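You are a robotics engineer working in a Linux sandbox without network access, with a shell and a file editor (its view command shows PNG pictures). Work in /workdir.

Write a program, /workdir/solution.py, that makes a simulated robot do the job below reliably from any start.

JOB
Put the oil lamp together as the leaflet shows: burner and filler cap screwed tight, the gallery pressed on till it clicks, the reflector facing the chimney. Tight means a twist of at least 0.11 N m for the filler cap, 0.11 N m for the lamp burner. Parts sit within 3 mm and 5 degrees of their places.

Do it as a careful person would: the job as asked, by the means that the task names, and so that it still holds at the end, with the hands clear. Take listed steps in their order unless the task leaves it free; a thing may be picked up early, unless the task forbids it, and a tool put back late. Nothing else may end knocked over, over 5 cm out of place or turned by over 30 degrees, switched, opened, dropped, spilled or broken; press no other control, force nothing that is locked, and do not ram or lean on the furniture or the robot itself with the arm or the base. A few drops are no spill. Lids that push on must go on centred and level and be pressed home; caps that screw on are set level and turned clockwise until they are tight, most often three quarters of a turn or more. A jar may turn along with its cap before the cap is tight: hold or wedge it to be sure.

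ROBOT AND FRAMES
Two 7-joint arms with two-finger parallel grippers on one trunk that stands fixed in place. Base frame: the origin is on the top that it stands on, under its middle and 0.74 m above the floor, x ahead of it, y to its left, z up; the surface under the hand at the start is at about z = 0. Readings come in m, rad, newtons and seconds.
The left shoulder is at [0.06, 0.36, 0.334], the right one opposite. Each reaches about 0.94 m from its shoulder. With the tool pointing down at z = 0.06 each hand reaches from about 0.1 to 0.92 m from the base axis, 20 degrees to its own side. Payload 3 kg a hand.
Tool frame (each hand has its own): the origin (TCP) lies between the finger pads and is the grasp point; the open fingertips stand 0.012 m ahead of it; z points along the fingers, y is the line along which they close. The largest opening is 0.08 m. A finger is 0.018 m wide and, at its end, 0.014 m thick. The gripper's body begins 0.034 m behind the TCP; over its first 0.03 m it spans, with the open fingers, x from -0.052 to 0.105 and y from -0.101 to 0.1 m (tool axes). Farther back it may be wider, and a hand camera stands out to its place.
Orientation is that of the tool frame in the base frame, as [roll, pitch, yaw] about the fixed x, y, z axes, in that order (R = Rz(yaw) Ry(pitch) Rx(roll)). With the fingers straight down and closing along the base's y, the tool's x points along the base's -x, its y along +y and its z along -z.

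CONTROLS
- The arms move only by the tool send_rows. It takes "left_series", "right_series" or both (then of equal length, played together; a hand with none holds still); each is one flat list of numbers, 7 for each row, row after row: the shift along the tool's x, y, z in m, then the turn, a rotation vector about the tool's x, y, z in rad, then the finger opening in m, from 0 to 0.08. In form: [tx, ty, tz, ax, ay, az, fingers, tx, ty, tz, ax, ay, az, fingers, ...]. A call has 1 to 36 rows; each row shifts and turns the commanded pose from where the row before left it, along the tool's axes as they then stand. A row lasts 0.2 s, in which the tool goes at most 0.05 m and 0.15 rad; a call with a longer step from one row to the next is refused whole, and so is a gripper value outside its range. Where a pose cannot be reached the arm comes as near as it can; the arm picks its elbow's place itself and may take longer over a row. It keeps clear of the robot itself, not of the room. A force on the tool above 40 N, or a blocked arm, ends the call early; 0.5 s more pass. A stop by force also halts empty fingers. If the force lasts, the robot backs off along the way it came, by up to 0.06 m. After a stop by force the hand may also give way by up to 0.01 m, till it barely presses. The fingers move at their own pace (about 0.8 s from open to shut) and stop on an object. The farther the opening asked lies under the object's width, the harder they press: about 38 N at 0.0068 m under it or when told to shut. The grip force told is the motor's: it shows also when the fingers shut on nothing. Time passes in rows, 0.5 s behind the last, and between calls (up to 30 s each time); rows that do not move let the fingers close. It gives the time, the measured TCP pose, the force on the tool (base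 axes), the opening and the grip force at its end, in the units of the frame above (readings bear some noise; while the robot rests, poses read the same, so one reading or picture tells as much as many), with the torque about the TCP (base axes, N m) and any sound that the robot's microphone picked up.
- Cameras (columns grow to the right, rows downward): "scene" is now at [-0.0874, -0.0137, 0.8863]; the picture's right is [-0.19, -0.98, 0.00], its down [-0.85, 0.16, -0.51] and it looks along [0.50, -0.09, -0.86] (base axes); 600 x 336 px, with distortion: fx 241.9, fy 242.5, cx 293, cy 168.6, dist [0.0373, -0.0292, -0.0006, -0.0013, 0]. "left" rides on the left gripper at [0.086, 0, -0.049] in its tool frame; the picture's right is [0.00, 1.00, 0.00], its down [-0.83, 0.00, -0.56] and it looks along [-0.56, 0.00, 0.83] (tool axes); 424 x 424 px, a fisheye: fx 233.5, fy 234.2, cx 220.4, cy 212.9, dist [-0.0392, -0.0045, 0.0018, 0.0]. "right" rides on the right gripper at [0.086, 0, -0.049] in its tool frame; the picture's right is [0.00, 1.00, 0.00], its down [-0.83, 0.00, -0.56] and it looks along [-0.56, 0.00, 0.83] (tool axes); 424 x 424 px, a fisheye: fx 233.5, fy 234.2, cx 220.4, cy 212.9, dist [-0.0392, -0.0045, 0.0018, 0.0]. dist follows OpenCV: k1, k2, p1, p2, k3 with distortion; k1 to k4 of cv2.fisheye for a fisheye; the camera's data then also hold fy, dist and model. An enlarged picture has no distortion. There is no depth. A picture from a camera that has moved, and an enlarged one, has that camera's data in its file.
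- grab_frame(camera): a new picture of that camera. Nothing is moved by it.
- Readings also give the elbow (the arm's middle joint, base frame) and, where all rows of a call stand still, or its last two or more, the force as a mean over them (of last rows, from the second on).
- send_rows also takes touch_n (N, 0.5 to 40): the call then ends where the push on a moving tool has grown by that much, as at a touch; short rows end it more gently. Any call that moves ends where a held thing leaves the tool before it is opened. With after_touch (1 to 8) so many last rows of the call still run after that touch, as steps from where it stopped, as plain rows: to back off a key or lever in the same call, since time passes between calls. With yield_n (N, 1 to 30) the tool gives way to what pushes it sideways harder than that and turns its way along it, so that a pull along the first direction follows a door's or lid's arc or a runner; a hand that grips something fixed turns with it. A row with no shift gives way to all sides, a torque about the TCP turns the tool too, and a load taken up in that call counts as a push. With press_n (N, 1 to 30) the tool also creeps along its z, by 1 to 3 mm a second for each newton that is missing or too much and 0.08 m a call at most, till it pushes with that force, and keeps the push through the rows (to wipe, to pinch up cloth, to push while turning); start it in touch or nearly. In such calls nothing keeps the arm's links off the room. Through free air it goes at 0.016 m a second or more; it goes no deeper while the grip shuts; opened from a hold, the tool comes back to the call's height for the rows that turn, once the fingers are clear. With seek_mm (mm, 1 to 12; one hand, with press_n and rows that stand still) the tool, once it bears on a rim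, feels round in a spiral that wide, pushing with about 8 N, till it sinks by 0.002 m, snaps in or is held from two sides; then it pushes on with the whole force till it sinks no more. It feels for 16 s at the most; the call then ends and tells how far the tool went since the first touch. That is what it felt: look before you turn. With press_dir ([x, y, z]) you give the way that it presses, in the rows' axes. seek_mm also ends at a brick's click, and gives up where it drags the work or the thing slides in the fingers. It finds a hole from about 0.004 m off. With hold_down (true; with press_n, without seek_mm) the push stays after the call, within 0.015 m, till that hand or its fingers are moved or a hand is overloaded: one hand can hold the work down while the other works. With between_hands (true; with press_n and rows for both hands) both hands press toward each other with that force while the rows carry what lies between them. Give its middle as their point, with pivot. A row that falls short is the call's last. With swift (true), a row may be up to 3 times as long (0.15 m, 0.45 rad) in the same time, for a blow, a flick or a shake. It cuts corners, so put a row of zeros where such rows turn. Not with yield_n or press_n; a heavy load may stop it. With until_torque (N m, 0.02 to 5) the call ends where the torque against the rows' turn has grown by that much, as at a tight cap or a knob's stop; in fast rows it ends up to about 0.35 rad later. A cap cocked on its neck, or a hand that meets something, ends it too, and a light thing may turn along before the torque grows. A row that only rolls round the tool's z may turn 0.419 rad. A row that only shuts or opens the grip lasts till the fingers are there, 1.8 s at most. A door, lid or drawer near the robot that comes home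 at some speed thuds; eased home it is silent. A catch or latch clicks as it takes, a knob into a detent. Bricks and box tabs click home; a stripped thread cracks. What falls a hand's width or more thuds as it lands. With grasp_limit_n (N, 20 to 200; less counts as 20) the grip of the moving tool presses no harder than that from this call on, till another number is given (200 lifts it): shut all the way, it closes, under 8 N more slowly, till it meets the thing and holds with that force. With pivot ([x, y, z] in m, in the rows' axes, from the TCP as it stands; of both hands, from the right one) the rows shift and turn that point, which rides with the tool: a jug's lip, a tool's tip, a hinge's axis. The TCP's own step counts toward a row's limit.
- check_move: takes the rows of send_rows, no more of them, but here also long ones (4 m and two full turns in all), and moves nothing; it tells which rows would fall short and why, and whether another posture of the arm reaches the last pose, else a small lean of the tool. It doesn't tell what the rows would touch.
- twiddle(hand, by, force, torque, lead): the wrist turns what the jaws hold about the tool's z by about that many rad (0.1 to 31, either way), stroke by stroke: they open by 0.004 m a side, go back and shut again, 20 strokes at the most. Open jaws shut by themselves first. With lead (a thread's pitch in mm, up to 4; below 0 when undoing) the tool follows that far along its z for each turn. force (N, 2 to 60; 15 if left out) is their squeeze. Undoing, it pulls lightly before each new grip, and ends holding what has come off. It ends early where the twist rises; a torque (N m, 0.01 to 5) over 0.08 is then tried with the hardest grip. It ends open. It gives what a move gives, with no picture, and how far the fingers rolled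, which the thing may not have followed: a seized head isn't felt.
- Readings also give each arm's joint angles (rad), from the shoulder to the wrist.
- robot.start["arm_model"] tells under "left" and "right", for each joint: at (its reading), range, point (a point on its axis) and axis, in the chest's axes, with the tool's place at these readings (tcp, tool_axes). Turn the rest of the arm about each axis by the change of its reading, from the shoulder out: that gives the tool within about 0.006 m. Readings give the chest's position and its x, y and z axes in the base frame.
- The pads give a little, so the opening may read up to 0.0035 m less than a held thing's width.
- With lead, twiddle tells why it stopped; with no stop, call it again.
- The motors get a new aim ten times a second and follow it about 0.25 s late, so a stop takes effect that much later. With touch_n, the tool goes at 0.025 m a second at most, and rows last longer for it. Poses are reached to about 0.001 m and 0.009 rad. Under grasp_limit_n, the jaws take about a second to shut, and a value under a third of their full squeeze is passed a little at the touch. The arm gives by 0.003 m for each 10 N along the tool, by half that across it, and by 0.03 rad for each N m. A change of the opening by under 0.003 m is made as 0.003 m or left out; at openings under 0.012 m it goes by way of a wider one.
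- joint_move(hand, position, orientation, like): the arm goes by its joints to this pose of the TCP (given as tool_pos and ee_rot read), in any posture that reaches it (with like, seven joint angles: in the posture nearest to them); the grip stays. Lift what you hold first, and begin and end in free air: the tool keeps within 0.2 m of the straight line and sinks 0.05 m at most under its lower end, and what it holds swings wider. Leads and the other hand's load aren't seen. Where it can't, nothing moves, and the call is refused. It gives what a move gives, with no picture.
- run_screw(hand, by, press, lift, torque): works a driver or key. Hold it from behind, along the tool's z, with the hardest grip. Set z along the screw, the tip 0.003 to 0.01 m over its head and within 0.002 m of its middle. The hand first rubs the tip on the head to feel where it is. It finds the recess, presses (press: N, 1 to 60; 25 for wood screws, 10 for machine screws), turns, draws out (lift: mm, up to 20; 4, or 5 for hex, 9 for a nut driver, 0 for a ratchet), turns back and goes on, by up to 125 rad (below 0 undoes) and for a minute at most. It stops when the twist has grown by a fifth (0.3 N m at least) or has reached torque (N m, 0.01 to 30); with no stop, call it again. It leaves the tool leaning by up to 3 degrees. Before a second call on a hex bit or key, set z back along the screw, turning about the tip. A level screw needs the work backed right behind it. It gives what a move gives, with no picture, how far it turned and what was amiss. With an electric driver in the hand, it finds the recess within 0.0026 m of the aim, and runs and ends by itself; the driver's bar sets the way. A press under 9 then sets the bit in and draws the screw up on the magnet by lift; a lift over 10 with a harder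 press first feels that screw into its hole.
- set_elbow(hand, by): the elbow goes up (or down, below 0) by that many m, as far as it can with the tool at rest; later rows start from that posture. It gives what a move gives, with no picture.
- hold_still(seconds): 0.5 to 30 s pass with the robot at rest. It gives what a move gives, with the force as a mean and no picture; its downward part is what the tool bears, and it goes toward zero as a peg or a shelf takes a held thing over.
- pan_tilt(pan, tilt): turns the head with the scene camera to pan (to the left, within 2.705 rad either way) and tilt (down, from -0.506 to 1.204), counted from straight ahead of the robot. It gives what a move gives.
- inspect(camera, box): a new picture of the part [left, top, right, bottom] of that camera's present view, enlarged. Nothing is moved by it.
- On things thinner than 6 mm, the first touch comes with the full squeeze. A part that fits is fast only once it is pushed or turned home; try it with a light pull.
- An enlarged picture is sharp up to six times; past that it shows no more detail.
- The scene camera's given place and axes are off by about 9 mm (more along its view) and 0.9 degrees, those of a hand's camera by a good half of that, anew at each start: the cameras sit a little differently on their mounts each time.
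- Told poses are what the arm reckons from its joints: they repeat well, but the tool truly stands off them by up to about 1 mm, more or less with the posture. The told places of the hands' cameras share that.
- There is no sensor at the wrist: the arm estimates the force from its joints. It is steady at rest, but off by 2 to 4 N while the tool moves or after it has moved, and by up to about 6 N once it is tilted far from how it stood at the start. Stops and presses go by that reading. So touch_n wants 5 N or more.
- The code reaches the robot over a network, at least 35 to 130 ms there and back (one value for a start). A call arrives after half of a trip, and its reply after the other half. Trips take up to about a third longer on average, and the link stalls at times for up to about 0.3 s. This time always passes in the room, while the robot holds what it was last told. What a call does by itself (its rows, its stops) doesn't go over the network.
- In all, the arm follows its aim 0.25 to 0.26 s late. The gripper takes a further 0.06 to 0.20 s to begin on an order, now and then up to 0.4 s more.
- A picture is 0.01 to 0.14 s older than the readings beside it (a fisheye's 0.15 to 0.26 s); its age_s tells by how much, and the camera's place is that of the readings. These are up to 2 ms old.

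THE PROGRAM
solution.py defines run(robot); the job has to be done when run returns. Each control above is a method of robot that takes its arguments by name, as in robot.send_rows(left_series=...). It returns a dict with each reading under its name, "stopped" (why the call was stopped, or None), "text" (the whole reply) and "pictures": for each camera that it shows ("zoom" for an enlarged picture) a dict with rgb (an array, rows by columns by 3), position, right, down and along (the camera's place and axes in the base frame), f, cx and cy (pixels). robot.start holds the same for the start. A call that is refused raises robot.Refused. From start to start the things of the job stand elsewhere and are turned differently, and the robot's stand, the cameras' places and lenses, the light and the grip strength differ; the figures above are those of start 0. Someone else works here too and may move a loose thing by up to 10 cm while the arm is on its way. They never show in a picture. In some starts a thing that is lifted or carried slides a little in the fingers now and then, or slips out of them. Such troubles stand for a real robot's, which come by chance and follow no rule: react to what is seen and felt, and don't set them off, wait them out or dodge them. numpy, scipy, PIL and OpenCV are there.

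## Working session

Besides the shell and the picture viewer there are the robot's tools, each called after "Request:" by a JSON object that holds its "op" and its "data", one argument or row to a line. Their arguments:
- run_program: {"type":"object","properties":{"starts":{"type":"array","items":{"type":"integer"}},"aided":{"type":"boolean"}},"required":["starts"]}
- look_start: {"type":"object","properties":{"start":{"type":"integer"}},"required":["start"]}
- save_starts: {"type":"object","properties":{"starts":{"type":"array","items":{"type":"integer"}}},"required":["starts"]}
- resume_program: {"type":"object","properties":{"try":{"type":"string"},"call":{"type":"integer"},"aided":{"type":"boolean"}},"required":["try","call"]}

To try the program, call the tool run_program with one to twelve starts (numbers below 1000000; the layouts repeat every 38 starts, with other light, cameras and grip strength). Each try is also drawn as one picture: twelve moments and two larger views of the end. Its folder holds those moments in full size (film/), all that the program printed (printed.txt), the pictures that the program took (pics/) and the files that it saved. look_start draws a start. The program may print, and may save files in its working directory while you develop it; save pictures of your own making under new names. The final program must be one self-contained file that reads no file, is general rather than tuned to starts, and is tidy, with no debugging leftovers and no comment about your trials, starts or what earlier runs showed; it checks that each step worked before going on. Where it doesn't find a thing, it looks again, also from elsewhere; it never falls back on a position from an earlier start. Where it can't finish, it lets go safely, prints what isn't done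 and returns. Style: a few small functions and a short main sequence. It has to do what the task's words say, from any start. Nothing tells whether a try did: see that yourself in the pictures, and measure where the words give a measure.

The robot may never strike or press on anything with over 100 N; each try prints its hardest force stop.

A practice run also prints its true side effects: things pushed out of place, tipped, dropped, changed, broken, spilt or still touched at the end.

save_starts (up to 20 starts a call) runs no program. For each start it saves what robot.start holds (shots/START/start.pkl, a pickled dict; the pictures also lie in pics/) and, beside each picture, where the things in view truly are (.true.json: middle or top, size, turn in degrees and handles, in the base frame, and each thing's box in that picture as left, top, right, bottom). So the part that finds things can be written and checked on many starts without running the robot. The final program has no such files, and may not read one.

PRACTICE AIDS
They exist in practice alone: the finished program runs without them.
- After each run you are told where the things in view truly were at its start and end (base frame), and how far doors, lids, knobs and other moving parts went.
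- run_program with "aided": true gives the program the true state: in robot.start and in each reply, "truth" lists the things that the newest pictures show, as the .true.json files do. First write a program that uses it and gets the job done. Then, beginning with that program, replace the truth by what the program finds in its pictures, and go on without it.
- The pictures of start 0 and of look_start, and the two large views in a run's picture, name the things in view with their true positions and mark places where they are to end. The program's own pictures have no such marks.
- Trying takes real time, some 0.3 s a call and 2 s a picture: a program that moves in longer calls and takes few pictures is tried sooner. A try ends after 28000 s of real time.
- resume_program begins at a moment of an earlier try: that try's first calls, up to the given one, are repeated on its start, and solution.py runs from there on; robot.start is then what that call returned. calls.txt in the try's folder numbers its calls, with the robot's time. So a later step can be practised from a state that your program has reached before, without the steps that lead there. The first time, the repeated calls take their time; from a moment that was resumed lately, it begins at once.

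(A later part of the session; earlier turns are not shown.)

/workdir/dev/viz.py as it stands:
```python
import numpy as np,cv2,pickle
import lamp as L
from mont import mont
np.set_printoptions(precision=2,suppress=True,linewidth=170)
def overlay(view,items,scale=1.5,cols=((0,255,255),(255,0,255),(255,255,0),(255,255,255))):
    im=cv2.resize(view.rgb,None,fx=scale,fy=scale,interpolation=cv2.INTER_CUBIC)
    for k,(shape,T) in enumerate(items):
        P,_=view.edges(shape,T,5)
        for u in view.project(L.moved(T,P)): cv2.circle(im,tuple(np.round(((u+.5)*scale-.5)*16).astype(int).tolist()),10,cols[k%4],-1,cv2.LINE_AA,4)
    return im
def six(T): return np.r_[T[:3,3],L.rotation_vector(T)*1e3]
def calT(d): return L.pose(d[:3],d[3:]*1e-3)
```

```bash
cd /workdir; cat src/c_fit.py src/d_arm.py src/e_parts.py
```

```text
# ---------------------------------------------------------------- fitting shapes to pictures

def camera_pose(picture):
    axes = np.c_[picture["right"], picture["down"], picture["along"]]
    return pose(1000 * np.array(picture["position"]), Rotation.from_matrix(axes).as_rotvec())


class View:
    """A picture without distortion. `screens` are the (shape, pose) pairs that may hide things in it."""

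    def __init__(self, picture, correction=np.eye(4), screens=()):
        self.rgb, self.screens = picture["rgb"], list(screens)
        self.focal, self.centre = picture["f"], np.array([picture["cx"], picture["cy"]])
        self.size = np.array(self.rgb.shape[1::-1])
        self.told = camera_pose(picture)
        self.pose = self.told @ correction

    @property
    def eye(self):
        return self.pose[:3, 3]

    def reduced(self, scale):
        """The same view with fewer pixels."""
        if scale >= 1:
            return self
        view = View.__new__(View)
        view.rgb = cv2.resize(self.rgb, None, fx=scale, fy=scale, interpolation=cv2.INTER_AREA)
        view.focal, view.centre = self.focal * scale, (self.centre + 0.5) * scale - 0.5
        view.size, view.pose, view.screens = np.array(view.rgb.shape[1::-1]), self.pose, self.screens
        return view

    def project(self, points):
        local = (points - self.eye) @ self.pose[:3, :3]
        return self.centre + self.focal * local[..., :2] / np.maximum(local[..., 2:], 1)

    def covers(self, pixels):
        return ((pixels > 3) & (pixels < self.size - 4)).all(-1)

    def on_level(self, pixel, height):
        """The point at that height that shows at this pixel."""
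        ray = self.pose[:3, :3] @ np.r_[(pixel - self.centre) / self.focal, 1]
        return self.eye + ray * (height - self.eye[2]) / ray[2]

    def pixel_size(self, points):
        return np.median((points - self.eye) @ self.pose[:3, 2]) / self.focal

    def sees(self, points, shape, place):
        """Which of these points of a placed shape are in the picture and not hidden."""
        rays = self.eye - points
        length = norm(rays, axis=1, keepdims=True)
        steps = 0.5 + np.linspace(0, 1, 90) ** 2 * np.minimum(length - 25, 200)
        samples = points[:, None] + steps[..., None] * (rays / length)[:, None]
        seen = self.covers(self.project(points))
        for screen, where in [(shape, place)] + [s for s in self.screens if s[0] is not shape]:
            seen[seen] = ~screen.hides(moved(inv(where), samples[seen])).any(1)
        return seen

    def edges(self, shape, place, spacing=4):
        """The visible edge points of a placed shape (in its own frame) and their normals in the picture."""
        step = spacing * self.pixel_size(moved(place, shape.middle))
        points, directions = shape.edges(moved(inv(place), self.eye)[0], step)
        seen = self.sees(moved(place, points), shape, place)
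        points, directions = points[seen], directions[seen]
        tangents = self.project(moved(place, points + 0.1 * directions)) - self.project(moved(place, points))
        return points, tangents[:, ::-1] * (1, -1) / (norm(tangents, axis=1, keepdims=True) + 1e-9)

    @cached_property
    def strengths(self):
        """Edge strength for each of 12 directions of the normal."""
        smooth = cv2.GaussianBlur(np.sqrt(self.rgb.astype(np.float32) + 4), (0, 0), 1.0)
        gx, gy = (cv2.Sobel(smooth, cv2.CV_32F, *order) / 8 for order in ((1, 0), (0, 1)))
        xx, xy, yy = (gx * gx).sum(2), (gx * gy).sum(2), (gy * gy).sum(2)
        across = np.sqrt(np.abs([xx * c * c + 2 * xy * c * s + yy * s * s for c, s in
                                 ((np.cos(a), np.sin(a)) for a in np.arange(12) * np.pi / 12)], dtype=np.float32))
        return np.maximum(across - np.roll(across, 6, axis=0), 0)

    @cached_property
    def support(self):
        """From 0 to 1: how well an edge is borne out at or next to each pixel."""
        return np.array([cv2.GaussianBlur(s * s / (s * s + 0.12 ** 2), (0, 0), 1.0) for s in self.strengths])

    @staticmethod
    def direction_index(normals):
        return np.round(np.arctan2(normals[:, 1], normals[:, 0]) * 12 / np.pi).astype(int) % 12

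    def score(self, points, normals, places):
        """Mean support of the edges, for each of a stack of poses."""
        pixels = self.project(moved(places, points))
        u, v = np.moveaxis(np.clip(pixels + 0.5, 0, self.size - 1).astype(int), -1, 0)
        return (self.support[self.direction_index(normals), v, u] * self.covers(pixels)).sum(-1) / max(len(points), 20)

    def match(self, shape, place, reach):
        """Pair the shape's edge points with the picture's nearest strong edges."""
        points, normals = self.edges(shape, place)
        unit = max(0.6, 0.15 / self.pixel_size(moved(place, shape.middle)))
        offsets = np.linspace(-reach, reach, 61) * unit
        probes = self.project(moved(place, points))[:, None] + offsets[:, None] * normals[:, None]
        layers = np.broadcast_to(self.direction_index(normals)[:, None], probes.shape[:2])
        profile = map_coordinates(self.strengths, [layers, probes[..., 1], probes[..., 0]], order=1)
        profile = gaussian_filter1d(profile, 15 / (reach * unit), axis=1, mode="nearest")
        peaks = (profile[:, 1:-1] > profile[:, :-2]) & (profile[:, 1:-1] >= profile[:, 2:])
        merit = peaks * profile[:, 1:-1] * np.exp(-(offsets[1:-1] / (reach * unit)) ** 2)
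        best, strength = merit.argmax(1) + 1, merit.max(1, initial=0)
        weights = strength ** 2 / (strength ** 2 + 0.1 ** 2) / unit
        return points, probes[np.arange(len(points)), best], normals * weights[:, None]

    def misfit(self, matches, place):
        points, pixels, normals = matches
        return ((self.project(moved(place, points)) - pixels) * normals).sum(1)


def robust_solve(misfits, spread, change, rounds=3):
    """Least squares that discounts stray edges; `spread` is each unknown's expected size."""
    steps = np.diag(spread)[spread > 0]
    for _ in range(rounds):
        misfit = misfits(change)
        slopes = np.array([misfits(change + 1e-3 * step) - misfit for step in steps]) * 1e3
        weighted = slopes * 0.1 / (1 + misfit ** 2)
        pull = weighted @ misfit + change[spread > 0] / spread[spread > 0]
        change = change - np.linalg.solve(weighted @ slopes.T + np.eye(len(steps)), pull) @ steps
    return change


def search(view, shape, guess, span, pivot=None, tries=15000):
    """The best-supported pose on ever finer grids that reach `span` (shift, turn) around the guess."""
    pivot, span = guess if pivot is None else pivot, np.array(span, float)
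    while True:
        points, normals = view.edges(shape, guess, 8)
        if len(points) < 10:
            return guess
        pixels = view.project(moved(nudged(guess, pivot, 1e-3 * np.eye(7, 6)), points))
        reach = 1000 * span * norm(pixels[:6] - pixels[6], axis=2).mean(1)
        step = max(2.0, (np.prod(2 * reach[reach > 0]) / tries) ** (1 / (reach > 0).sum()))
        counts = np.ceil(reach / step).astype(int)
        places = nudged(guess, pivot, np.array(list(product(*map(np.linspace, -span, span, 2 * counts + 1)))))
        coarse = view.reduced(2 / step)
        scores = np.concatenate([coarse.score(points, normals, part) for part in np.array_split(places, 10)])
        best = places[scores.argmax()]
        if step == 2:
            return best
        guess, pivot, span = best, best @ inv(guess) @ pivot, span * np.minimum(1.5 / np.maximum(counts, 1), 0.7)


def refine(views, shape, guess, spread, pivot=None, start=None):
    """The pose near the guess whose edges lie best on the pictures' edges."""
    pivot = guess if pivot is None else pivot
    offset = np.eye(4) if start is None else inv(pivot) @ start @ inv(guess) @ pivot
    change, spread = np.r_[offset[:3, 3], rotation_vector(offset)], np.array(spread, float)
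    for reach in (6, 4, 3, 2.5):
        matches = [view.match(shape, nudged(guess, pivot, change), reach) for view in views]

        def misfits(x):
            place = nudged(guess, pivot, x)
            return np.concatenate([view.misfit(m, place) for view, m in zip(views, matches)])
        change = robust_solve(misfits, spread, change)
    return nudged(guess, pivot, change)


def agreement(view, shape, place):
    return float(view.score(*view.edges(shape, place), place))


def calibrate(views, shape, places):
    """The camera's offset from its told place, and the shape's pose, from views around it.

    `places` are the poses that fit each view alone."""
    spread, change = np.array([6, 6, 6, 0.015, 0.015, 0.015, 15, 15, 0.3, 0, 0, 0.1]), np.zeros(12)
    anchor = pose((*places[0][:2, 3], 0), (0, 0, heading(places[0])))

    def misfits(x):
        for view in views:
            view.pose = view.told @ pose(x[:3], x[3:6])
        return np.concatenate([view.misfit(m, anchor @ pose(x[6:9], x[9:])) for view, m in zip(views, matches)])
    for rounds in (12, 4, 4):
        matches = [view.match(shape, place, 2.5) for view, place in zip(views, places)]
        change = robust_solve(misfits, spread, change, rounds)
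        misfits(change)
        places = [anchor @ pose(change[6:9], change[9:])] * len(views)
    return pose(change[:3], change[3:6]), places[0]


# ---------------------------------------------------------------- the arms' geometry

SHOULDER = np.array([60.0, -360.0, 334.0])
LIMITS = np.array([(-2.86, 2.86), (-1.72, 1.72), (-2.86, 2.86), (0.11, 3.03), (-2.86, 2.86), (-0.57, 3.12),
                   (-3.64, 2.07)])
EASY = np.array([0.4, 0.2, 0, 2.0, 0, 0.9, -0.6])
DOWN = spin("y", np.pi)
CAMERA = pose((86, 0, -48.7)) @ spin("y", -0.5974) @ spin("z", np.pi / 2)


def mirrored(frame, side):
    """The left arm (side 1) is the right one (side -1) in a mirror."""
    mirror = np.diag([1, -side, 1, 1])
    return mirror @ frame @ mirror


def link_frames(joints, side):
    """Frames of the upper arm, the forearm, the wrist and the tool."""
    q = np.moveaxis(joints, -1, 0)
    upper = pose(SHOULDER) @ spin("z", q[0]) @ spin("y", q[1]) @ spin("z", q[2])
    fore = upper @ pose((82.5, 0, 316)) @ spin("y", q[3])
    wrist = fore @ pose((-82.5, 0, 384)) @ spin("z", q[4]) @ spin("y", q[5])
    tool = wrist @ pose((-88, 0, 207)) @ spin("z", q[6])
    return mirrored(np.stack([upper, fore, wrist, tool]), side)


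def postures(tool, side):
    """Joint angles that put the tool at this pose, for a range of angles of the last joint."""
    tool = mirrored(tool, side)
    x, y, _ = moved(inv(tool), SHOULDER)[0]
    q7 = (np.linspace(0, 2 * np.pi, 200, endpoint=False) - np.arctan2(y, x) + 4) % (2 * np.pi) - 4
    q7, branch = (a.ravel() for a in np.meshgrid(q7, (-1, 1)))
    wrist = tool @ spin("z", -q7) @ pose((88, 0, -207))
    reach = wrist[:, :3, 3] - SHOULDER
    upper, fore = np.hypot(82.5, 316), np.hypot(82.5, 384)
    with np.errstate(invalid="ignore"):
        bend = np.arccos(((reach ** 2).sum(1) - upper ** 2 - fore ** 2) / (2 * upper * fore))
        q4 = bend + np.arctan2(82.5, 316) + np.arctan2(82.5, 384)
        a, b = 82.5 * np.cos(q4) - 316 * np.sin(q4) - 82.5, 82.5 * np.sin(q4) + 316 * np.cos(q4) + 384
        x, y, z = np.einsum("nji,nj->in", wrist[:, :3, :3], reach)
        q5 = np.arctan2(-y / a, branch * np.sqrt(1 - (y / a) ** 2))
    q6 = (np.arctan2(a * np.cos(q5), b) - np.arctan2(x, z) + 1) % (2 * np.pi) - 1
    q4, q5, q6, q7, wrist = (v[np.isfinite(q6)] for v in (q4, q5, q6, q7, wrist))
    ball = wrist @ spin("y", -q6) @ spin("z", -q5) @ spin("y", -q4)
    found = np.vstack([np.c_[np.arctan2(s * ball[:, 1, 2], s * ball[:, 0, 2]), s * np.arccos(ball[:, 2, 2].clip(-1, 1)),
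                             np.arctan2(s * ball[:, 2, 1], -s * ball[:, 2, 0]), q4, q5, q6, q7] for s in (-1, 1)])
    return found[((found > LIMITS[:, 0]) & (found < LIMITS[:, 1])).all(1)]


def strain(joints):
    """How awkward a posture is: twisted, or near the joints' limits."""
    room = np.minimum(joints - LIMITS[:, 0], LIMITS[:, 1] - joints)
    return (joints - EASY) ** 2 @ (0.05, 0.02, 0.3, 0.02, 0.3, 0.02, 0.03) + (3 * np.exp(-room / 0.1)).sum(-1)


def nearest_posture(tool, side, like=None):
    """The easiest posture for this pose, near `like` if that is given; None if out of reach."""
    found = postures(tool, side)
    if len(found):
        return found[np.argmin(strain(found) + (0 if like is None else 3 * ((found - like) ** 2).sum(1)))]


# ---------------------------------------------------------------- keeping clear

UPPER, FORE, WRIST, TOOL = range(4)
ARM_BOXES = [
    (UPPER, (0, 0, 230), (82, 0, 316), 70), (FORE, (0, -35, 0), (0, 35, 0), 70), (FORE, (-82, 0, 60), (-82, 0, 384), 62),
    (WRIST, (0, -65, 0), (0, 65, 0), 58), (WRIST, (-88, 0, -35), (-88, 0, 60), 52),
    (TOOL, (-32, -101, -105), (32, 101, -34), 0), (TOOL, (-54, -20, -100), (112, 20, -39), 0)]
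FIXTURES = [
    ((-65, 0, 0), (23, 0, 0), 46), ((-65, 0, 55), (23, 0, 55), 46), ((-10, 0, 90), (-90, 0, 900), 32),
    *[((60, y, 0), (60, y, 334), 72) for y in (-360, 360)], *[((-60, y, 0), (50, y, 0), 100) for y in (-360, 360)]]


def finger_boxes(narrow, wide):
    """Rounded boxes (link, low corner, high corner, radius) that hold the fingers between two openings."""
    return [(TOOL, (-x, min(ys), z[0]), (x, max(ys), z[1]), 0)
            for x, thick, z in ((9, 15, (-8, 12)), (11, 27, (-34, -8))) for sign in (-1, 1)
            for ys in [(sign * narrow / 2, sign * (wide / 2 + thick))]]


def balls(points, radius=0):
    return np.c_[points, np.full(len(points), radius)]


def rod(a, b, radius):
    return balls(np.linspace(a, b, int(norm(np.subtract(a, b)) / 25) + 2), radius)


def arm_balls(joints, side):
    frames = link_frames(joints, side)
    hand = [(TOOL, (0, -70, -60), (0, 70, -60), 55), (TOOL, (-20, 0, -70), (85, 0, -70), 45),
            (TOOL, (0, -40, -15), (0, 40, -15), 32), (UPPER, (0, 0, 0), (0, 0, 230), 70)]
    return np.vstack([rod(*moved(frames[link], np.array([a, b])), r) for link, a, b, r in ARM_BOXES[:5] + hand])


def gap(frames, boxes, obstacles):
    """Least distance of the boxes from the obstacles (x, y, z, radius), the table and the walls, per posture."""
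    gaps = []
    for link, low, high, radius in boxes:
        frame = frames[link] if np.isscalar(link) else frames[TOOL] @ link
        middle, half = np.add(high, low) / 2, np.subtract(high, low) / 2
        centre = moved(frame, middle[None])
        x, y, z = (centre[:, 0] * (-1, 1, 1) - abs(frame[:, :3, :3]) @ half - radius).T
        gaps += [z, x + 800, 780 - abs(centre[:, 0, 1]) - norm(half) - radius]
        apart = np.sqrt(((obstacles[:, :3] - centre) ** 2).sum(-1)).min(0) - obstacles[:, 3]
        near = obstacles[apart < norm(half) + radius + 60]
        outside = np.maximum(abs((near[:, :3] - centre) @ frame[:, :3, :3]) - half, 0)
        gaps.append((norm(outside, axis=-1) - near[:, 3] - radius).min(1, initial=60))
    return np.min(gaps, axis=0)


# ---------------------------------------------------------------- the parts

@dataclass(eq=False)
class Part:
    """`seat` is its place on the font, which it nears from `entry` above. The fingers take it where it is
    `width` wide and stay above its height `floor`."""
    name: str
    shape: Shape
    seat: np.ndarray
    entry: float
    width: float
    floor: float
    fastening: str = ""
    rest: float = 0

    def tilts(self):
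        """How far the tool may lean about the line between the pads, each with what speaks against it."""
        if self.shape is REFLECTOR:
            return [(1.05, 0), (0.9, 0.3), (1.2, 0.4), (0.75, 1), (1.35, 1.5)]
        return [(0, 0), (0.3, 2.5), (0.6, 3.5), (0.8, 4.5), (0.95, 5), (1.1, 6)]

    def grips(self, tilt):
        """Poses of the tool in the part's frame, leaning to either side."""
        leans = spin("y", np.unique([-tilt, tilt]))
        if self.shape is REFLECTOR:
            return DISC @ leans @ pose((0, 0, 41)) @ DOWN @ spin("z", np.array([0, np.pi]))
        return raised(leans, self.floor + 9 * (np.cos(tilt) + np.sin(tilt))) @ pose((0, 0, 3)) @ DOWN

    def turns(self):
        """The turns about its axis that leave it looking the same."""
        return spin("z", np.zeros(1) if self.shape is REFLECTOR else np.arange(24) * np.pi / 12)


ROUND = (SIEVE, CAP, WICK, BURNER, SPREADER, GALLERY, CHIMNEY)
PARTS = [
    Part("filler sieve", SIEVE, raised(NECK, 64.6), 13, 22, 14),
    Part("filler cap", CAP, raised(NECK, 62), 25, 32, 10, "screw", 6),
    Part("wick", WICK, pose((0, 0, 30)), 82, 19, 64),
    Part("burner", BURNER, pose((0, 0, 62)), 50, 32, 27.5, "screw", 6),
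    Part("flame spreader", SPREADER, pose((0, 0, 98)), 14, 18, 15.5),
    Part("gallery", GALLERY, pose((0, 0, 88)), 38, 58, 2.5, "click", 4),
    Part("chimney", CHIMNEY, pose((0, 0, 93)), 33, 42, 126),
    Part("reflector", REFLECTOR, raised(SLOT, 8), 44, 4.4, 0)]
```

```bash
cd /workdir; cat src/f_robot.py src/g_cell.py src/h_look.py src/j_job.py
```

```text
# ---------------------------------------------------------------- driving an arm

class Arm:
    """One arm with its gripper and camera. `grip` is the pose of the `held` part in the tool's frame."""

    def __init__(self, robot, name, side):
        self.robot, self.name, self.side = robot, name, side
        self.lens = robot.start["pictures"][name]
        self.correction = np.eye(4)
        self.held = self.grip = None
        self.opening, self.short = 80, 0
        self.bias, self.looks = np.zeros(3), 0
        self.read(robot.start)

    def read(self, reply):
        position, angles, self.joints, width, self.force, self.torque = (
            np.array(reply[f"{self.name}_{key}"])
            for key in ("tool_pos", "ee_rot", "joint angles", "width", "wrist_force", "ft_torque"))
        self.told = 1000 * position
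        self.tool = pose(self.told + self.bias, Rotation.from_euler("xyz", angles).as_rotvec())
        self.width, self.settled = 1000 * width, False
        return reply

    def boxes(self):
        """The arm, its fingers and what they hold, as rounded boxes."""
        load = [] if self.held is None else [(self.grip, *corners, 0) for corners in self.held.shape.bounds]
        return ARM_BOXES + finger_boxes(self.width, self.width) + load

    def follow(self, poses, **options):
        """One row to each pose in turn, counted from where the tool stands."""
        steps = [inv(a) @ b for a, b in zip([self.tool, *poses], poses)]
        series = [float(n) for s in steps for n in (*s[:3, 3] / 1000, *rotation_vector(s), self.opening / 1000)]
        reply = self.read(self.robot.send_rows(**{f"{self.name}_series": series}, **options))
        self.short = norm(self.tool[:3, 3] - poses[-1][:3, 3])
        if not reply["stopped"] and "press_n" not in options and self.short < 3:
            self.tool = poses[-1]
        return reply

    def glide(self, goal, step=25, **options):
        """Go straight to a nearby pose."""
        shift, turn = goal[:3, 3] - self.tool[:3, 3], rotation_vector(inv(self.tool) @ goal)
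        shares = np.linspace(0, 1, int(max(norm(shift) / step, norm(turn) / 0.12)) + 2)[1:, None]
        return self.follow(pose(shares * shift) @ self.tool @ pose(turn=shares * turn), **options)

    def swing(self, joints):
        """Go to a posture by the joints."""
        tool = link_frames(joints, self.side)[TOOL]
        return self.read(self.robot.joint_move(
            hand=self.name, position=(tool[:3, 3] / 1000).tolist(), like=joints.tolist(),
            orientation=Rotation.from_matrix(tool[:3, :3]).as_euler("xyz").tolist()))

    def set_fingers(self, opening, **options):
        self.opening = min(opening, 80)
        return self.follow([self.tool], **options)

    def look(self, points, margin, screens=()):
        """An enlarged view of these points and a margin around them."""
        if not self.settled:
            self.read(self.robot.hold_still(seconds=0.5))
        local = moved(inv(self.tool @ CAMERA @ self.correction), np.atleast_2d(points))
        aside = norm(local[:, :2], axis=1) + 1e-9
        angle = np.arctan2(aside, local[:, 2])
        scale = self.lens["f"] * angle * (1 + self.lens["dist"][0] * angle ** 2 + self.lens["dist"][1] * angle ** 4)
        pixels = local[:, :2] * (scale / aside)[:, None] + (self.lens["cx"], self.lens["cy"])
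        limit = len(self.lens["rgb"])
        half = np.clip(np.ptp(pixels, axis=0).max() / 2 + margin * self.lens["f"] / norm(local, axis=1).mean(), 32, limit / 2)
        middle = np.clip((pixels.min(0) + pixels.max(0)) / 2, half, limit - half)
        box_ = np.r_[middle - half, middle + half].round().astype(int).tolist()
        picture = self.robot.inspect(camera=self.name, box=box_)["pictures"]["zoom"]
        self.tool, self.settled, self.looks = camera_pose(picture) @ inv(CAMERA), True, self.looks + 1
        self.bias += (self.tool[:3, 3] - self.told - self.bias) / self.looks
        fingers = Shape(*[box(*zip(low, high), "black") for _, low, high, _ in finger_boxes(self.width, self.width)])
        load = [] if self.held is None else [(self.held.shape, self.tool @ self.grip)]
        return View(picture, self.correction, [*screens, *load, (fingers, self.tool)])


# ---------------------------------------------------------------- the robot among the things

@dataclass
class Way:
    """A clear approach: from the posture `hover` straight down to the pose `tool`."""
    cost: float
    tool: np.ndarray
    hover: np.ndarray


class Cell:
    """Both arms, the poses of the loose things by their shapes, and the parts that are on the lamp."""

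    def __init__(self, robot):
        self.robot = robot
        self.arms = [Arm(robot, "left", 1), Arm(robot, "right", -1)]
        self.places, self.fitted = {}, []

    def things(self, without=None):
        on_lamp = [(part.shape, self.places[FONT] @ part.seat) for part in self.fitted]
        return [thing for thing in [*self.places.items(), *on_lamp] if thing[0] is not without]

    def lamp(self):
        shape = FONT
        for part in self.fitted:
            shape = shape.plus(part.shape, part.seat)
        return shape

    def obstacles(self, without=None, arms=()):
        return np.vstack([rod(*fixture) for fixture in FIXTURES] + [arm_balls(a.joints, a.side) for a in arms]
                         + [balls(moved(place, shape.surface)) for shape, place in self.things(without)])

    def other(self, arm):
        return self.arms[arm is self.arms[0]]

    def travel(self, arm, goal):
        """Go to a posture, by the lowest route that keeps well clear of everything."""
        obstacles, boxes = self.obstacles(arms=[self.other(arm)]), arm.boxes()

        def above(joints, level):
            tool = link_frames(joints, arm.side)[TOOL]
            return nearest_posture(raised(tool, max(0, level - tool[2, 3])), arm.side, joints)

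        def gaps(route):
            path = np.vstack([split(a, b, (0.05, 0.05, 0.05, 0.05, 0.1, 0.1, 0.2)) for a, b in zip(route[:-1], route[1:])])
            return gap(link_frames(path, arm.side), boxes, obstacles)
        wanted = min(30, gap(link_frames(np.array([arm.joints, goal]), arm.side), boxes, obstacles).min() - 2)
        routes = [[arm.joints, goal]] + [[arm.joints, above(arm.joints, level), *via, above(goal, level), goal]
                                         for via in ([], [READY]) for level in (180, 250, 320, 390, 460)]
        best, widest = None, min(wanted, 4)
        for route in routes:
            width = -np.inf if any(joints is None for joints in route) else gaps(route).min()
            if width >= widest:
                best, widest = route, width
            if widest >= wanted and best is not None:
                break
        if best is None:
            raise Trouble("no clear route")
        for a, b in zip(best[:-1], best[1:]):
            for joints in split(a, b, (1.5, 1.2, 1.5, 1.2, 1.5, 1.5, 6)) if abs(a - b).max() > 0.02 else []:
                stopped = arm.swing(joints)["stopped"]
                if stopped:
                    raise Trouble(stopped)

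    def park(self, arm):
        if abs(arm.joints - PARKED).max() > 0.3:
            self.travel(arm, PARKED)

    def go(self, arm, goal):
        self.park(self.other(arm))
        self.travel(arm, goal)


READY = np.array([0.39, 0, 0, 1.7, 0, 1.4, 0.39])
PARKED = np.array([-0.45, -0.3, 0, 1.85, 0, 1.59, -0.45])


def split(a, b, step):
    """Postures from after `a` up to `b`, no joint moving more than `step` between them."""
    return np.linspace(a, b, int(np.max(abs(a - b) / step)) + 2)[1:]


def approach(arm, tool, lift, fingers, obstacles):
    """The way down to a tool pose from `lift` above it, or None if it is out of reach or not clear."""
    low = nearest_posture(tool, arm.side)
    hover = None if low is None else nearest_posture(raised(tool, lift), arm.side, low)
    if hover is None or abs(hover - low).max() > 0.8:
        return None
    frames = link_frames(np.linspace(low, hover, 5), arm.side)
    tight = gap(frames, fingers, obstacles).min()
    room = gap(frames, ARM_BOXES, obstacles).min() if tight > 0.5 else 0
    if room > 3:
        return Way(max(strain(low), strain(hover)) + 3 * np.exp(-room / 8) + np.exp(-tight / 3), tool, hover)


def best_approach(arm, tools, lift, fingers, obstacles):
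    ways = [approach(arm, tool, lift, fingers, obstacles) for tool in tools]
    return min(filter(None, ways), key=lambda way: way.cost, default=None)


# ---------------------------------------------------------------- measuring with a hand's camera

def corners_of(shape, place):
    return moved(place, shape.surface[::5])


def fit_standing(view, shape, guess, reach, free_height=0.3):
    """The pose of a thing that stands within `reach` of the guess, and how well the picture bears it out."""
    turn = 0.01 * reach * (shape not in ROUND)
    lean = 0.02 * (shape in (WICK, REFLECTOR))
    start = search(view, shape, guess, (reach, reach, 2 * free_height * (free_height > 1), 0, 0, turn))
    place = refine([view], shape, start, (3, 3, free_height, lean, lean, turn / 4))
    return place, agreement(view, shape, place)


def calibrate_on_font(cell, arm):
    """Find how the hand's camera sits on its mount, by looking at the font from three sides."""
    obstacles, centre = cell.obstacles(), cell.places[FONT][:3, 3]
    hovers = []
    for yaw in np.arange(18) * np.pi / 9:
        tools = (pose(centre, (0, 0, yaw)) @ pose((x, y, z)) @ DOWN for z in (180, 240, 300) for x in (-20, 30, 80)
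                 for y in (-60 * np.cos(2 * yaw), 60))
        ways = (approach(arm, tool, 0, finger_boxes(80, 80), obstacles) for tool in tools)
        hovers += islice((way.hover for way in ways if way and way.cost < 1.5), 1)
    hovers.sort(key=lambda joints: joints[6])
    views, places = [], []
    for index in np.linspace(1, len(hovers) - 2, 3).astype(int):
        cell.go(arm, hovers[index])
        view = arm.look(corners_of(FONT, cell.places[FONT]), 25, cell.things(FONT))
        start = search(view, FONT, cell.places[FONT], (30, 30, 10, 0, 0, 0.2))
        places.append(refine([view], FONT, start, (3, 3, 3, 0.015, 0.015, 0.03)))
        views.append(view)
        print('cal', arm.name, arm.tool[:3, 3], six(places[-1]), round(agreement(view, FONT, places[-1]), 2))  # DBG
        log(view, 'cal', FONT, places[-1])  # DBG
    arm.correction, cell.places[FONT] = calibrate(views, FONT, places)
    print('cal', six(arm.correction), six(cell.places[FONT]), [round(agreement(v, FONT, cell.places[FONT]), 2) for v in views])  # DBG


def measure_loose(cell, arm, shape):
    guess = cell.places[shape]
    view = arm.look(corners_of(shape, guess), 30, cell.things(shape))
    cell.places[shape], quality = fit_standing(view, shape, guess, 28)
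    print('  loose', six(cell.places[shape]), round(quality, 2))  # DBG
    log(view, 'loose', shape, cell.places[shape])  # DBG


def measure_mouth(cell, arm, part):
    """Measure the lamp where the part is to go."""
    lamp, guess = cell.lamp(), cell.places[FONT]
    pivot = raised(guess @ part.seat, part.entry)
    view = arm.look(moved(pivot, np.array([(0, 0, 0), (0, 0, 10 - part.entry)])), 40, [t for t in cell.places.items() if t[0] is not FONT])
    start = search(view, lamp, guess, (6, 6, 0, 0, 0, 0), pivot)
    cell.places[FONT] = refine([view], lamp, guess, (3, 3, 0.3, 0, 0, 0.01), pivot, start)
    print('  mouth', six(inv(pivot) @ cell.places[FONT] @ inv(guess) @ pivot), round(agreement(view, lamp, cell.places[FONT]), 2))  # DBG
    log(view, 'close', lamp, cell.places[FONT])  # DBG


def measure_held(cell, arm):
    """Measure how the part sits in the fingers, where it may have slid."""
    shape = arm.held.shape
    view = arm.look(corners_of(shape, arm.tool @ arm.grip), 8)
    guess = arm.tool @ arm.grip
    firm = refine([view], shape, guess, (0.4, 0.3, 0.4, 0.005, 0.004, 0.005), arm.tool)
    slid = refine([view], shape, guess, (2, 0.3, 6, 0.005, 0.06, 0.005), arm.tool,
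                  search(view, shape, guess, (3, 0, 9, 0, 0.1, 0), arm.tool))
    place = slid if agreement(view, shape, slid) > agreement(view, shape, firm) + 0.05 else firm
    for p in (firm, slid): print('  held', six(inv(arm.tool) @ p @ inv(guess) @ arm.tool), (inv(arm.tool) @ p)[:3, 3].round(2), round(agreement(view, shape, p), 2))  # DBG
    arm.grip = inv(arm.tool) @ place
    log(view, 'held', shape, place)  # DBG


def measure_fitted(cell, arm, part):
    """Pose of a part on the lamp, counted from its seat."""
    seat = cell.places[FONT] @ part.seat
    view = arm.look(corners_of(part.shape, seat), 15, cell.things(part.shape))
    start = search(view, part.shape, seat, (2, 2, 12, 0, 0, 0))
    place = refine([view], part.shape, seat, (0.7, 0.7, 5, 0.02, 0.02, 0.02 * (part.shape not in ROUND)), start=start)
    print('  fitted', six(inv(seat) @ place), round(agreement(view, part.shape, place), 2))  # DBG
    log(view, 'fitted', part.shape, place)  # DBG
    lamp, guess = cell.lamp(), cell.places[FONT]
    view = arm.look(corners_of(FONT, guess), 12, [t for t in cell.things(FONT)])
    cell.places[FONT], quality = fit_standing(view, FONT, guess, 10)
    print('  lamp', six(inv(guess) @ cell.places[FONT]), round(quality, 2))  # DBG
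    log(view, 'whole', FONT, cell.places[FONT])  # DBG
    return inv(seat) @ place


# ---------------------------------------------------------------- the job

def choose_grip(cell, part):
    """The arm and the way down to a grip with which the part can be both taken and fitted."""
    obstacles, options = cell.obstacles(part.shape), []
    place, seat = cell.places[part.shape], cell.places[FONT] @ part.seat
    for tilt, penalty in part.tilts():
        if options and min(options)[0] < penalty + 1:
            break
        for arm, grip in product(cell.arms, part.grips(tilt)):
            tools = [t for t in place @ part.turns() @ grip if abs(t[2, 1]) < 0.15 and t[2, 2] < -0.2]
            take = best_approach(arm, tools, 60, finger_boxes(part.width, min(80, part.width + 22)), obstacles)
            put = take and best_approach(arm, seat @ part.turns() @ grip, part.entry + 35,
                                         finger_boxes(part.width, part.width + 8), obstacles)
            if put:
                options.append((take.cost + put.cost + penalty, len(options), arm, take))
    if not options:
        raise Trouble("no clear way to grip it")
    return min(options)[2:]


def pick(cell, part):
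    arm, way = choose_grip(cell, part)
    grip = inv(cell.places[part.shape]) @ way.tool
    print(part.name, arm.name, 'cost', round(way.cost, 2), 'tilt', round(np.arccos(-way.tool[2, 2]), 2), way.hover.round(2))  # DBG
    cell.go(arm, way.hover)
    measure_loose(cell, arm, part.shape)
    place = cell.places[part.shape]
    arm.opening = min(80, part.width + 22)
    arm.glide(raised(place @ grip, 28), step=9)
    reply = arm.glide(place @ grip, touch_n=10)
    if reply['stopped']: print('  down', six(inv(place @ grip) @ arm.tool), reply['stopped'])  # DBG
    reply = arm.set_fingers(0, grasp_limit_n=30)
    print('  grip', arm.width, reply[arm.name + '_grasp_force'], arm.force)  # DBG
    arm.held, arm.grip = part, inv(arm.tool) @ cell.places.pop(part.shape)
    arm.glide(raised(arm.tool, 60))
    return arm


def insert(cell, arm, part):
    way = best_approach(arm, cell.places[FONT] @ part.seat @ part.turns() @ inv(arm.grip), part.entry + 35,
                        finger_boxes(part.width, part.width + 8), cell.obstacles())
    seat = inv(cell.places[FONT]) @ way.tool @ arm.grip
    cell.go(arm, way.hover)
    measure_held(cell, arm)
    measure_mouth(cell, arm, part)
    goal = cell.places[FONT] @ seat @ inv(arm.grip)

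    def off():
        return ((arm.tool - goal) @ arm.grip)[:3, 3]
    arm.glide(raised(goal, part.entry + 4))
    arm.look(goal[:3, 3], 40)
    print('  over', off())  # DBG
    reply = arm.glide(raised(arm.tool, -part.entry - 10), step=5, touch_n=8)
    print('  in', STATE['n'], off(), arm.force, sounds(reply))  # DBG
    if off()[2] > part.rest + 2.5:
        reply = arm.follow([arm.tool] * 5, press_n=10, seek_mm=4, press_dir=(-arm.tool[2, :3]).tolist())
        print('  seek', STATE['n'], off(), arm.force, sounds(reply), reply['clock'])  # DBG
    checkpoint(cell, goal)  # DBG
    if part.fastening == "click":
        reply = arm.follow([arm.tool] * 8, press_n=28)
        print('  press', off(), arm.force, sounds(reply))  # DBG
    if part.fastening == "screw":
        for stroke in range(7):
            before = arm.tool
            reply = arm.follow([arm.tool @ spin("z", a) for a in np.arange(1, 9) * 0.2], press_n=5, until_torque=0.2)
            print('  turn', six(inv(before) @ arm.tool), off(), arm.force, arm.torque, sounds(reply))  # DBG
            if reply['stopped']:
                break
            arm.set_fingers(part.width + 8)
            arm.follow([arm.tool @ spin("z", -a) for a in np.arange(1, 5) * 0.4])
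            arm.set_fingers(0, grasp_limit_n=200)
    arm.set_fingers(part.width + 8)
    arm.held = None
    cell.fitted.append(part)
    arm.glide(raised(arm.tool, 60))
    measure_fitted(cell, arm, part)
    checkpoint(cell)  # DBG


def run(robot):
    cell = Cell(robot)
    survey(cell)
    for arm in cell.arms:
        calibrate_on_font(cell, arm)
    checkpoint(cell)  # DBG
    for part in PARTS:
        insert(cell, pick(cell, part), part)
```

```bash
cd /workdir; cat dev/aided.py dev/build.py dev/show.py; cat solution.py
```

```text
"""dev wrapper: logging + truth survey"""
import sys,pickle,traceback,time; sys.path.insert(0,'/workdir/dev')
import numpy as np
import lamp as L
from lamp import *
np.set_printoptions(precision=2,suppress=True,linewidth=200)
NAMES={'filler sieve':SIEVE,'filler cap':CAP,'round wick':WICK,'lamp burner':BURNER,'flame spreader':SPREADER,'chimney gallery':GALLERY,'glass chimney':CHIMNEY,'lamp reflector':REFLECTOR,'oil lamp font':FONT,'slotted block':BLOCK,'lamp parts rack':RACK,'lamp leaflet':LEAFLET}
KEY={v:k for k,v in NAMES.items()}
LOG=[]; STATE={}; TIMES={}
def six(T): return np.r_[T[:3,3],rotation_vector(T)*1e3]
def log(view,tag,shape=None,place=None):
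    c=STATE.get('cell')
    LOG.append(dict(rgb=view.rgb,focal=view.focal,centre=view.centre,told=view.told,view=view,tag=tag,shape=KEY.get(shape,'lamp'),place=place,
        fitted=[p.name for p in c.fitted] if c else [],font=c.places.get(FONT) if c else None,screens=[(KEY[s],p) for s,p in view.screens if s in KEY],
        arms=[(a.tool,a.width,a.joints,a.correction) for a in c.arms] if c else None,n=STATE.get('n')))
def sounds(r): return [k if v is None or v=='' else (k,str(v)[:200].split('; the commanded')[0]) for k,v in r.items() if 'joints allow' not in k and not k.startswith(('left_','right_','chest','head')) and k not in('clock','stopped','text','pictures','truth')]
def places(T):
    W={}
    for n,sh in NAMES.items():
        if n not in T: continue
        t=T[n]; g=pose([*np.array(t['centre'][:2])*1e3,t['foot_top_z'][0]*1e3],[0,0,np.radians(t['yaw'])])
        if sh is FONT: g=g@pose([10.6,-7.3,0])
        if sh is REFLECTOR: g=g@pose([0,2.2,0])
        if sh is LEAFLET: g=g@spin('z',np.pi/2)
        W[sh]=g
    return W
def truth_survey(cell):
    import truth; T=truth.truth(STATE['start']%38) if 'truth' not in cell.robot.start else {t['name']:t for t in cell.robot.start['truth']}
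    for a in cell.arms: a.swing(nearest_posture(pose((500,180*a.side,420))@DOWN,a.side))
    cell.robot.pan_tilt(pan=0,tilt=1.15); cell.robot.hold_still(seconds=.6)
    r=cell.robot.grab_frame(camera='scene'); P=r['pictures']['scene']; T.update({t['name']:t for t in r.get('truth',[])}); v=View(P); log(v,'scene')
    if STATE.get('tiles',True):
      for x,y in product((150,450),(400,130,-130,-400)):
        u=v.project(np.array([x,y,0.])); w=P['f']*.27; h=w*.56
        r=cell.robot.inspect(camera='scene',box=[int(u[0]-w),int(u[1]-h),int(u[0]+w),int(u[1]+h)]); T.update({t['name']:t for t in r.get('truth',[])})
        log(View(r['pictures']['zoom']),'tile')
    STATE['truth']=T; cell.places=places(T)
CHECK={}
def checkpoint(c,extra=None):
    CHECK[STATE['n']]=dict(places={KEY[s]:p for s,p in c.places.items()},fitted=[p.name for p in c.fitted],extra=extra,
        arms=[dict(correction=a.correction,bias=a.bias.copy(),looks=a.looks,grip=a.grip,opening=a.opening,held=a.held and a.held.name) for a in c.arms])
    pickle.dump(CHECK,open('check.pkl','wb')); print('  @',STATE['n'])
def restore_from(robot,run,n):
    k=pickle.load(open(f'/workdir/runs/{run}/check.pkl','rb'))[n]; P={p.name:p for p in PARTS}
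    robot.start={**robot.start,'pictures':pickle.load(open('/workdir/shots/0/start.pkl','rb'))['pictures']}; STATE['n']=n
    c=Cell(robot); c.places={NAMES[s]:p for s,p in k['places'].items()}; c.fitted=[P[x] for x in k['fitted']]
    for a,d in zip(c.arms,k['arms']): a.__dict__.update(d); a.held=P.get(d['held']); a.read(robot.start)
    return c,k['extra']
from lamp import measure_fitted
L.six,L.log,L.sounds,L.checkpoint,L.STATE=six,log,sounds,checkpoint,STATE
class Counter:
    def __init__(s,r): s._r=r; s.start=r.start; s.Refused=r.Refused; STATE['n']=0
    def __getattr__(s,k):
        f=getattr(s._r,k)
        def g(**a):
            STATE['n']+=1; t=time.time()
            try: return f(**a)
            finally: TIMES.setdefault(k,[]).append(time.time()-t)
        return g
_init=Cell.__init__
def init(self,robot): _init(self,robot); STATE['cell']=self
Cell.__init__=init
def main(robot,fn=None,aided=True):
    if aided: L.survey=truth_survey
    t=time.time()
    try: (fn or L.run)(Counter(robot))
    except Exception: traceback.print_exc(file=sys.stdout)
    for e in LOG: e['pose']=e.pop('view').pose
    pickle.dump((LOG,STATE.get('truth')),open('log.pkl','wb')); print('real',round(time.time()-t),'cpu',round(time.process_time()),'calls',STATE['n'],{k:(len(v),round(sum(v))) for k,v in TIMES.items()})
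import glob,sys
src=''.join(open(f).read() for f in sorted(glob.glob('/workdir/src/*.py')))
open('/workdir/dev/lamp.py','w').write(src.rstrip()+'\n')
from viz import *
import aided,sys
from lamp import *
def load(run):
    import glob
    d=run if '/' in str(run) else glob.glob(f'/workdir/runs/{int(run):03d}_*')[0]
    return pickle.load(open(d+'/log.pkl','rb'))
def shape_of(e):
    if e['shape']!='lamp': return aided.NAMES[e['shape']]
    sh=FONT
    for p in PARTS:
        if p.name in e['fitted']: sh=sh.plus(p.shape,p.seat)
    return sh
def view_of(e,fingers=True):
    v=View.__new__(View); v.rgb,v.focal,v.centre,v.told,v.pose=e['rgb'],e['focal'],e['centre'],e['told'],e['pose']; v.size=np.array(v.rgb.shape[1::-1])
    v.screens=[(aided.NAMES[n],p) for n,p in e['screens']]
    for tool,w,q,c in e['arms'] or []:
        if fingers and abs(tool@CAMERA-v.told).max()<3: v.screens.append((Shape(*[box(*zip(lo,hi),'black') for _,lo,hi,_ in finger_boxes(w,w)]),tool)); v.tool=tool
    return v
if __name__=='__main__':
    LOG,T=load(sys.argv[1])
    if len(sys.argv)<3: print(' '.join(f"{i}:{e['tag']}/{e['shape'].split()[-1]}@{e['n']}" for i,e in enumerate(LOG))); sys.exit()
    idx=list(eval(sys.argv[2])); sc=float(sys.argv[4]) if len(sys.argv)>4 else 1
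    mont([overlay(view_of(LOG[i]),[(shape_of(LOG[i]),LOG[i]['place'])] if LOG[i]['place'] is not None and len(sys.argv)<6 else [],sc) for i in idx],cols=int(sys.argv[3]) if len(sys.argv)>3 else 4,labels=[f"{i} {LOG[i]['tag']}" for i in idx])
import sys; sys.path.insert(0,'/workdir/dev')
import aided
from aided import *
def exp(robot):
    cell,goal=restore_from(robot,'012_start13',81)
    arm=cell.arms[1]; part=PARTS[1]
    arm.set_fingers(44); arm.held=None; cell.fitted.append(part)
    arm.glide(raised(arm.tool,45))
    p=measure_fitted(cell,arm,part)
    seat=cell.places[FONT]@part.seat
    T=pose(seat[:3,3]+(0,0,9+23),(0,0,heading(arm.tool@inv(DOWN))))@DOWN
    arm.glide(T,step=8)
    print(arm.joints)
    for by in (1.0,2.5,10):
        r=arm.read(robot.twiddle(hand=arm.name,by=by,force=15,torque=0.2,lead=2))
        print(by,r['clock'],arm.joints[6],arm.tool[:3,3]-T[:3,3],arm.width,arm.force,arm.torque,sounds(r))
    print(r['text'])
    checkpoint(cell)
    arm.set_fingers(0,grasp_limit_n=200); r=arm.read(robot.hold_still(seconds=.5)); print('shut',arm.width,arm.force,arm.torque)
    for i in range(8):
        b=arm.tool; r=arm.follow([arm.tool@spin('z',.03)]*3); print(r['clock'],r['right_ee_rot'],arm.force,arm.torque,sounds(r))
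    arm.set_fingers(44); arm.glide(raised(arm.tool,45)); measure_fitted(cell,arm,part)
def run(robot): aided.main(robot,exp)
```

```bash
cd /workdir; ls runs/013_start13 runs/012_start13; cat runs/013_start13/printed.txt | cut -c1-600; tail -30 runs/013_start13/calls.txt | cut -c1-200; grep -n -A22 "filler cap" runs/012_start13/printed.txt | cut -c1-330 | head -50
```

```text
runs/012_start13:
calls.txt
check.pkl
film
film.png
log.pkl
pics
printed.txt
solution.py

runs/013_start13:
calls.txt
check.pkl
film
film.png
log.pkl
pics
printed.txt
solution.py
  fitted [ 0.51  0.91  7.91  0.89 23.38  0.  ] 0.86
  lamp [-0.5   0.11  0.12  0.    0.   -3.33] 0.85
[ 0.88  0.31  0.14  2.38 -0.09  0.45 -0.85]
1.0 135.2 0.126 [ 0.24  0.51 -0.58] 47.7 [0.6 1.4 1.7] [-0.13 -0.08 -0.14] [('fingers rolled', '0.995'), ('strokes', '1')]
2.5 153.5 0.403 [ 0.04  0.11 -1.18] 47.7 [0.6 2.2 0.4] [-0.05 -0.03 -0.05] [('fingers rolled', '2.496'), ('strokes', '3')]
10 195.2 0.974 [-0.26 -0.19 -4.98] 47.7 [0.7 1.3 2.1] [ 0.   -0.02 -0.05] [('fingers rolled', '10.001'), ('strokes', '5')]
clock: 195.2
left_tool_pos: [0.4707, 0.5588, 0.5434]
left_ee_rot: [-3.142, 0.002, 3.138]
left_wrist_force: [-0.4, 1.0, 1.9]
left_mean force: [-0.49, 0.94, 1.84]
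left_ft_torque: [-0.05, 0.06, -0.05]
left_width: 0.08
left_grasp_force: 0.1
left_joint angles: [-0.412, -0.3, -0.031, 1.85, -0.007, 1.588, -0.447]
left_elbow: [0.0458, 0.3571, 0.6598]
right_tool_pos: [0.3149, 0.0754, 0.0889]
right_ee_rot: [3.133, 0.0, 3.124]
right_wrist_force: [0.7, 1.3, 2.1]
right_mean force: [0.32, 1.25, 2.16]
right_ft_torque: [0.0, -0.02, -0.05]
right_width: 0.0477
right_grasp_force: 0.1
right_joint angles: [1.19, 0.323, -0.136, 2.382, 0.113, 0.433, 0.974]
right_elbow: [0.1371, -0.1988, 0.608]
chest position: [0.0001, 0.0002, 0.3339]
chest axes: [[1.0, 0.0, 0.0], [0.0, 1.0, 0.0], [0.0, 0.0, 1.0]]
head pan, tilt: [0.0, 1.148]
fingers rolled: 10.001
strokes: 5
  @ 90
shut 30.4 [0.7 1.4 2.1] [-0.02 -0.02 -0.07]
198.7 [3.133, 0.0, 3.1] [0.9 0.9 1.5] [ 0.01 -0.05 -0.01] []
199.9 [3.133, 0.0, 3.073] [0.2 2.  1.4] [-0.17 -0.09 -0.04] []
201.0 [3.133, 0.0, 3.042] [-0.3  2.   1.2] [-0.1  -0.11 -0.09] []
202.2 [3.133, 0.0, 3.009] [0.2 1.6 1.7] [-0.14 -0.14 -0.02] []
203.4 [3.133, 0.0, 2.983] [-0.8  2.1  0.3] [-0.24 -0.21 -0.06] []
204.6 [3.133, 0.0, 2.952] [0.2 1.7 1.2] [-0.14 -0.09 -0.15] []
205.8 [3.133, 0.0, 2.922] [0.3 0.8 1.4] [-0.07 -0.07 -0.12] []
207.0 [3.133, 0.0, 2.892] [-0.3  1.7  2. ] [-0.03 -0.06 -0.04] []
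  fitted [-0.3  -1.09  4.2  17.66  0.24  0.  ] 0.86
  lamp [-0.46 -0.19 -0.09  0.    0.   -1.3 ] 0.82
real 285 cpu 2 calls 105 {'send_rows': (14, 53), 'hold_still': (3, 8), 'inspect': (4, 6), 'twiddle': (3, 217)}
76 114.0 s inspect
77 115.4 s send_rows
78 116.7 s hold_still
79 116.8 s inspect
80 118.6 s send_rows
81 122.2 s send_rows
82 123.4 s send_rows
83 124.4 s send_rows
84 125.5 s hold_still
85 125.6 s inspect
86 126.1 s inspect
87 128.2 s send_rows
88 135.2 s twiddle
89 153.5 s twiddle
90 195.2 s twiddle
91 196.4 s send_rows
92 197.5 s hold_still
93 198.7 s send_rows
94 199.9 s send_rows
95 201.0 s send_rows
96 202.2 s send_rows
97 203.4 s send_rows
98 204.6 s send_rows
99 205.8 s send_rows
100 207.0 s send_rows
101 208.2 s send_rows
102 209.3 s send_rows
103 210.4 s hold_still
104 210.4 s inspect
105 210.8 s inspect
24:filler cap right cost 0.26 tilt 0.0 [ 0.9   0.59  0.15  1.94 -0.14  0.63 -2.76]
25-  loose [ 365.74  178.46   -0.26    0.      0.   2600.54] 0.87
26-  grip 30.700000000000003 27.8 [0.8 1.4 1.1]
27-  held [ 0.39 -0.23  0.1   4.95  0.13  0.  ] [ 0.39 -0.34 22.1 ] 0.29
28-  held [-0.66 -0.41  3.67 -1.24 15.1   0.01] [-0.33 -0.38 25.67] 0.77
29-  mouth [ 0.47  0.65 -0.05  0.    0.    8.42] 0.8
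30-  over [ 0.39 -0.38 29.58]
31-  in 80 [ 0.19  0.1  15.06] [-0.8  0.9  1. ] [('stopped in row 5 (right hand)', 'the force on the tool changed by as much as was asked')]
32-  seek 81 [-0.43  1.45  8.97] [-0.1  1.5  2.1] [('the right tool went since the first touch', '[-0.0008, 0.0011, -0.0059]'), ('stopped in row 5 (right hand)', 'it sank and bears again, or is held from two sides')] 122.2
33-  @ 81
34-  turn [   1.24   -0.9     0.58    9.78    0.59 1608.91] [ 1.28 -0.15  8.36] [3.2 0.  5.6] [-0.49 -0.41 -0.16] []
35-  turn [  -0.35    0.41    2.2    -2.4     0.76 1598.02] [0.73 0.05 6.16] [ 2.1 -0.3  4.3] [-0.4  -0.4  -0.08] []
36-  turn [ -0.32   0.3    1.2   -3.29  -7.44 592.  ] [0.23 0.92 4.96] [0.7 0.9 1.7] [-0.08 -0.07 -0.01] [('stopped in row 4 (right hand)', 'the torque grew by the amount asked')]
37-  fitted [  0.6   -0.02   7.47   2.81 -13.09   0.  ] 0.86
38-  lamp [-0.68 -0.04  0.14  0.    0.   -5.1 ] 0.85
39-  @ 95
40-wick right cost 0.05 tilt 0.0 [ 1.19  0.66  0.07  1.63 -0.05  0.86 -0.61]
41-Traceback (most recent call last):
42-  File "/workdir/dev/aided.py", line 66, in main
43-    try: (fn or L.run)(Counter(robot))
44-         ~~~~~~~~~~~~~^^^^^^^^^^^^^^^^
45-  File "/workdir/dev/lamp.py", line 936, in run
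46-    insert(cell, pick(cell, part), part)
```

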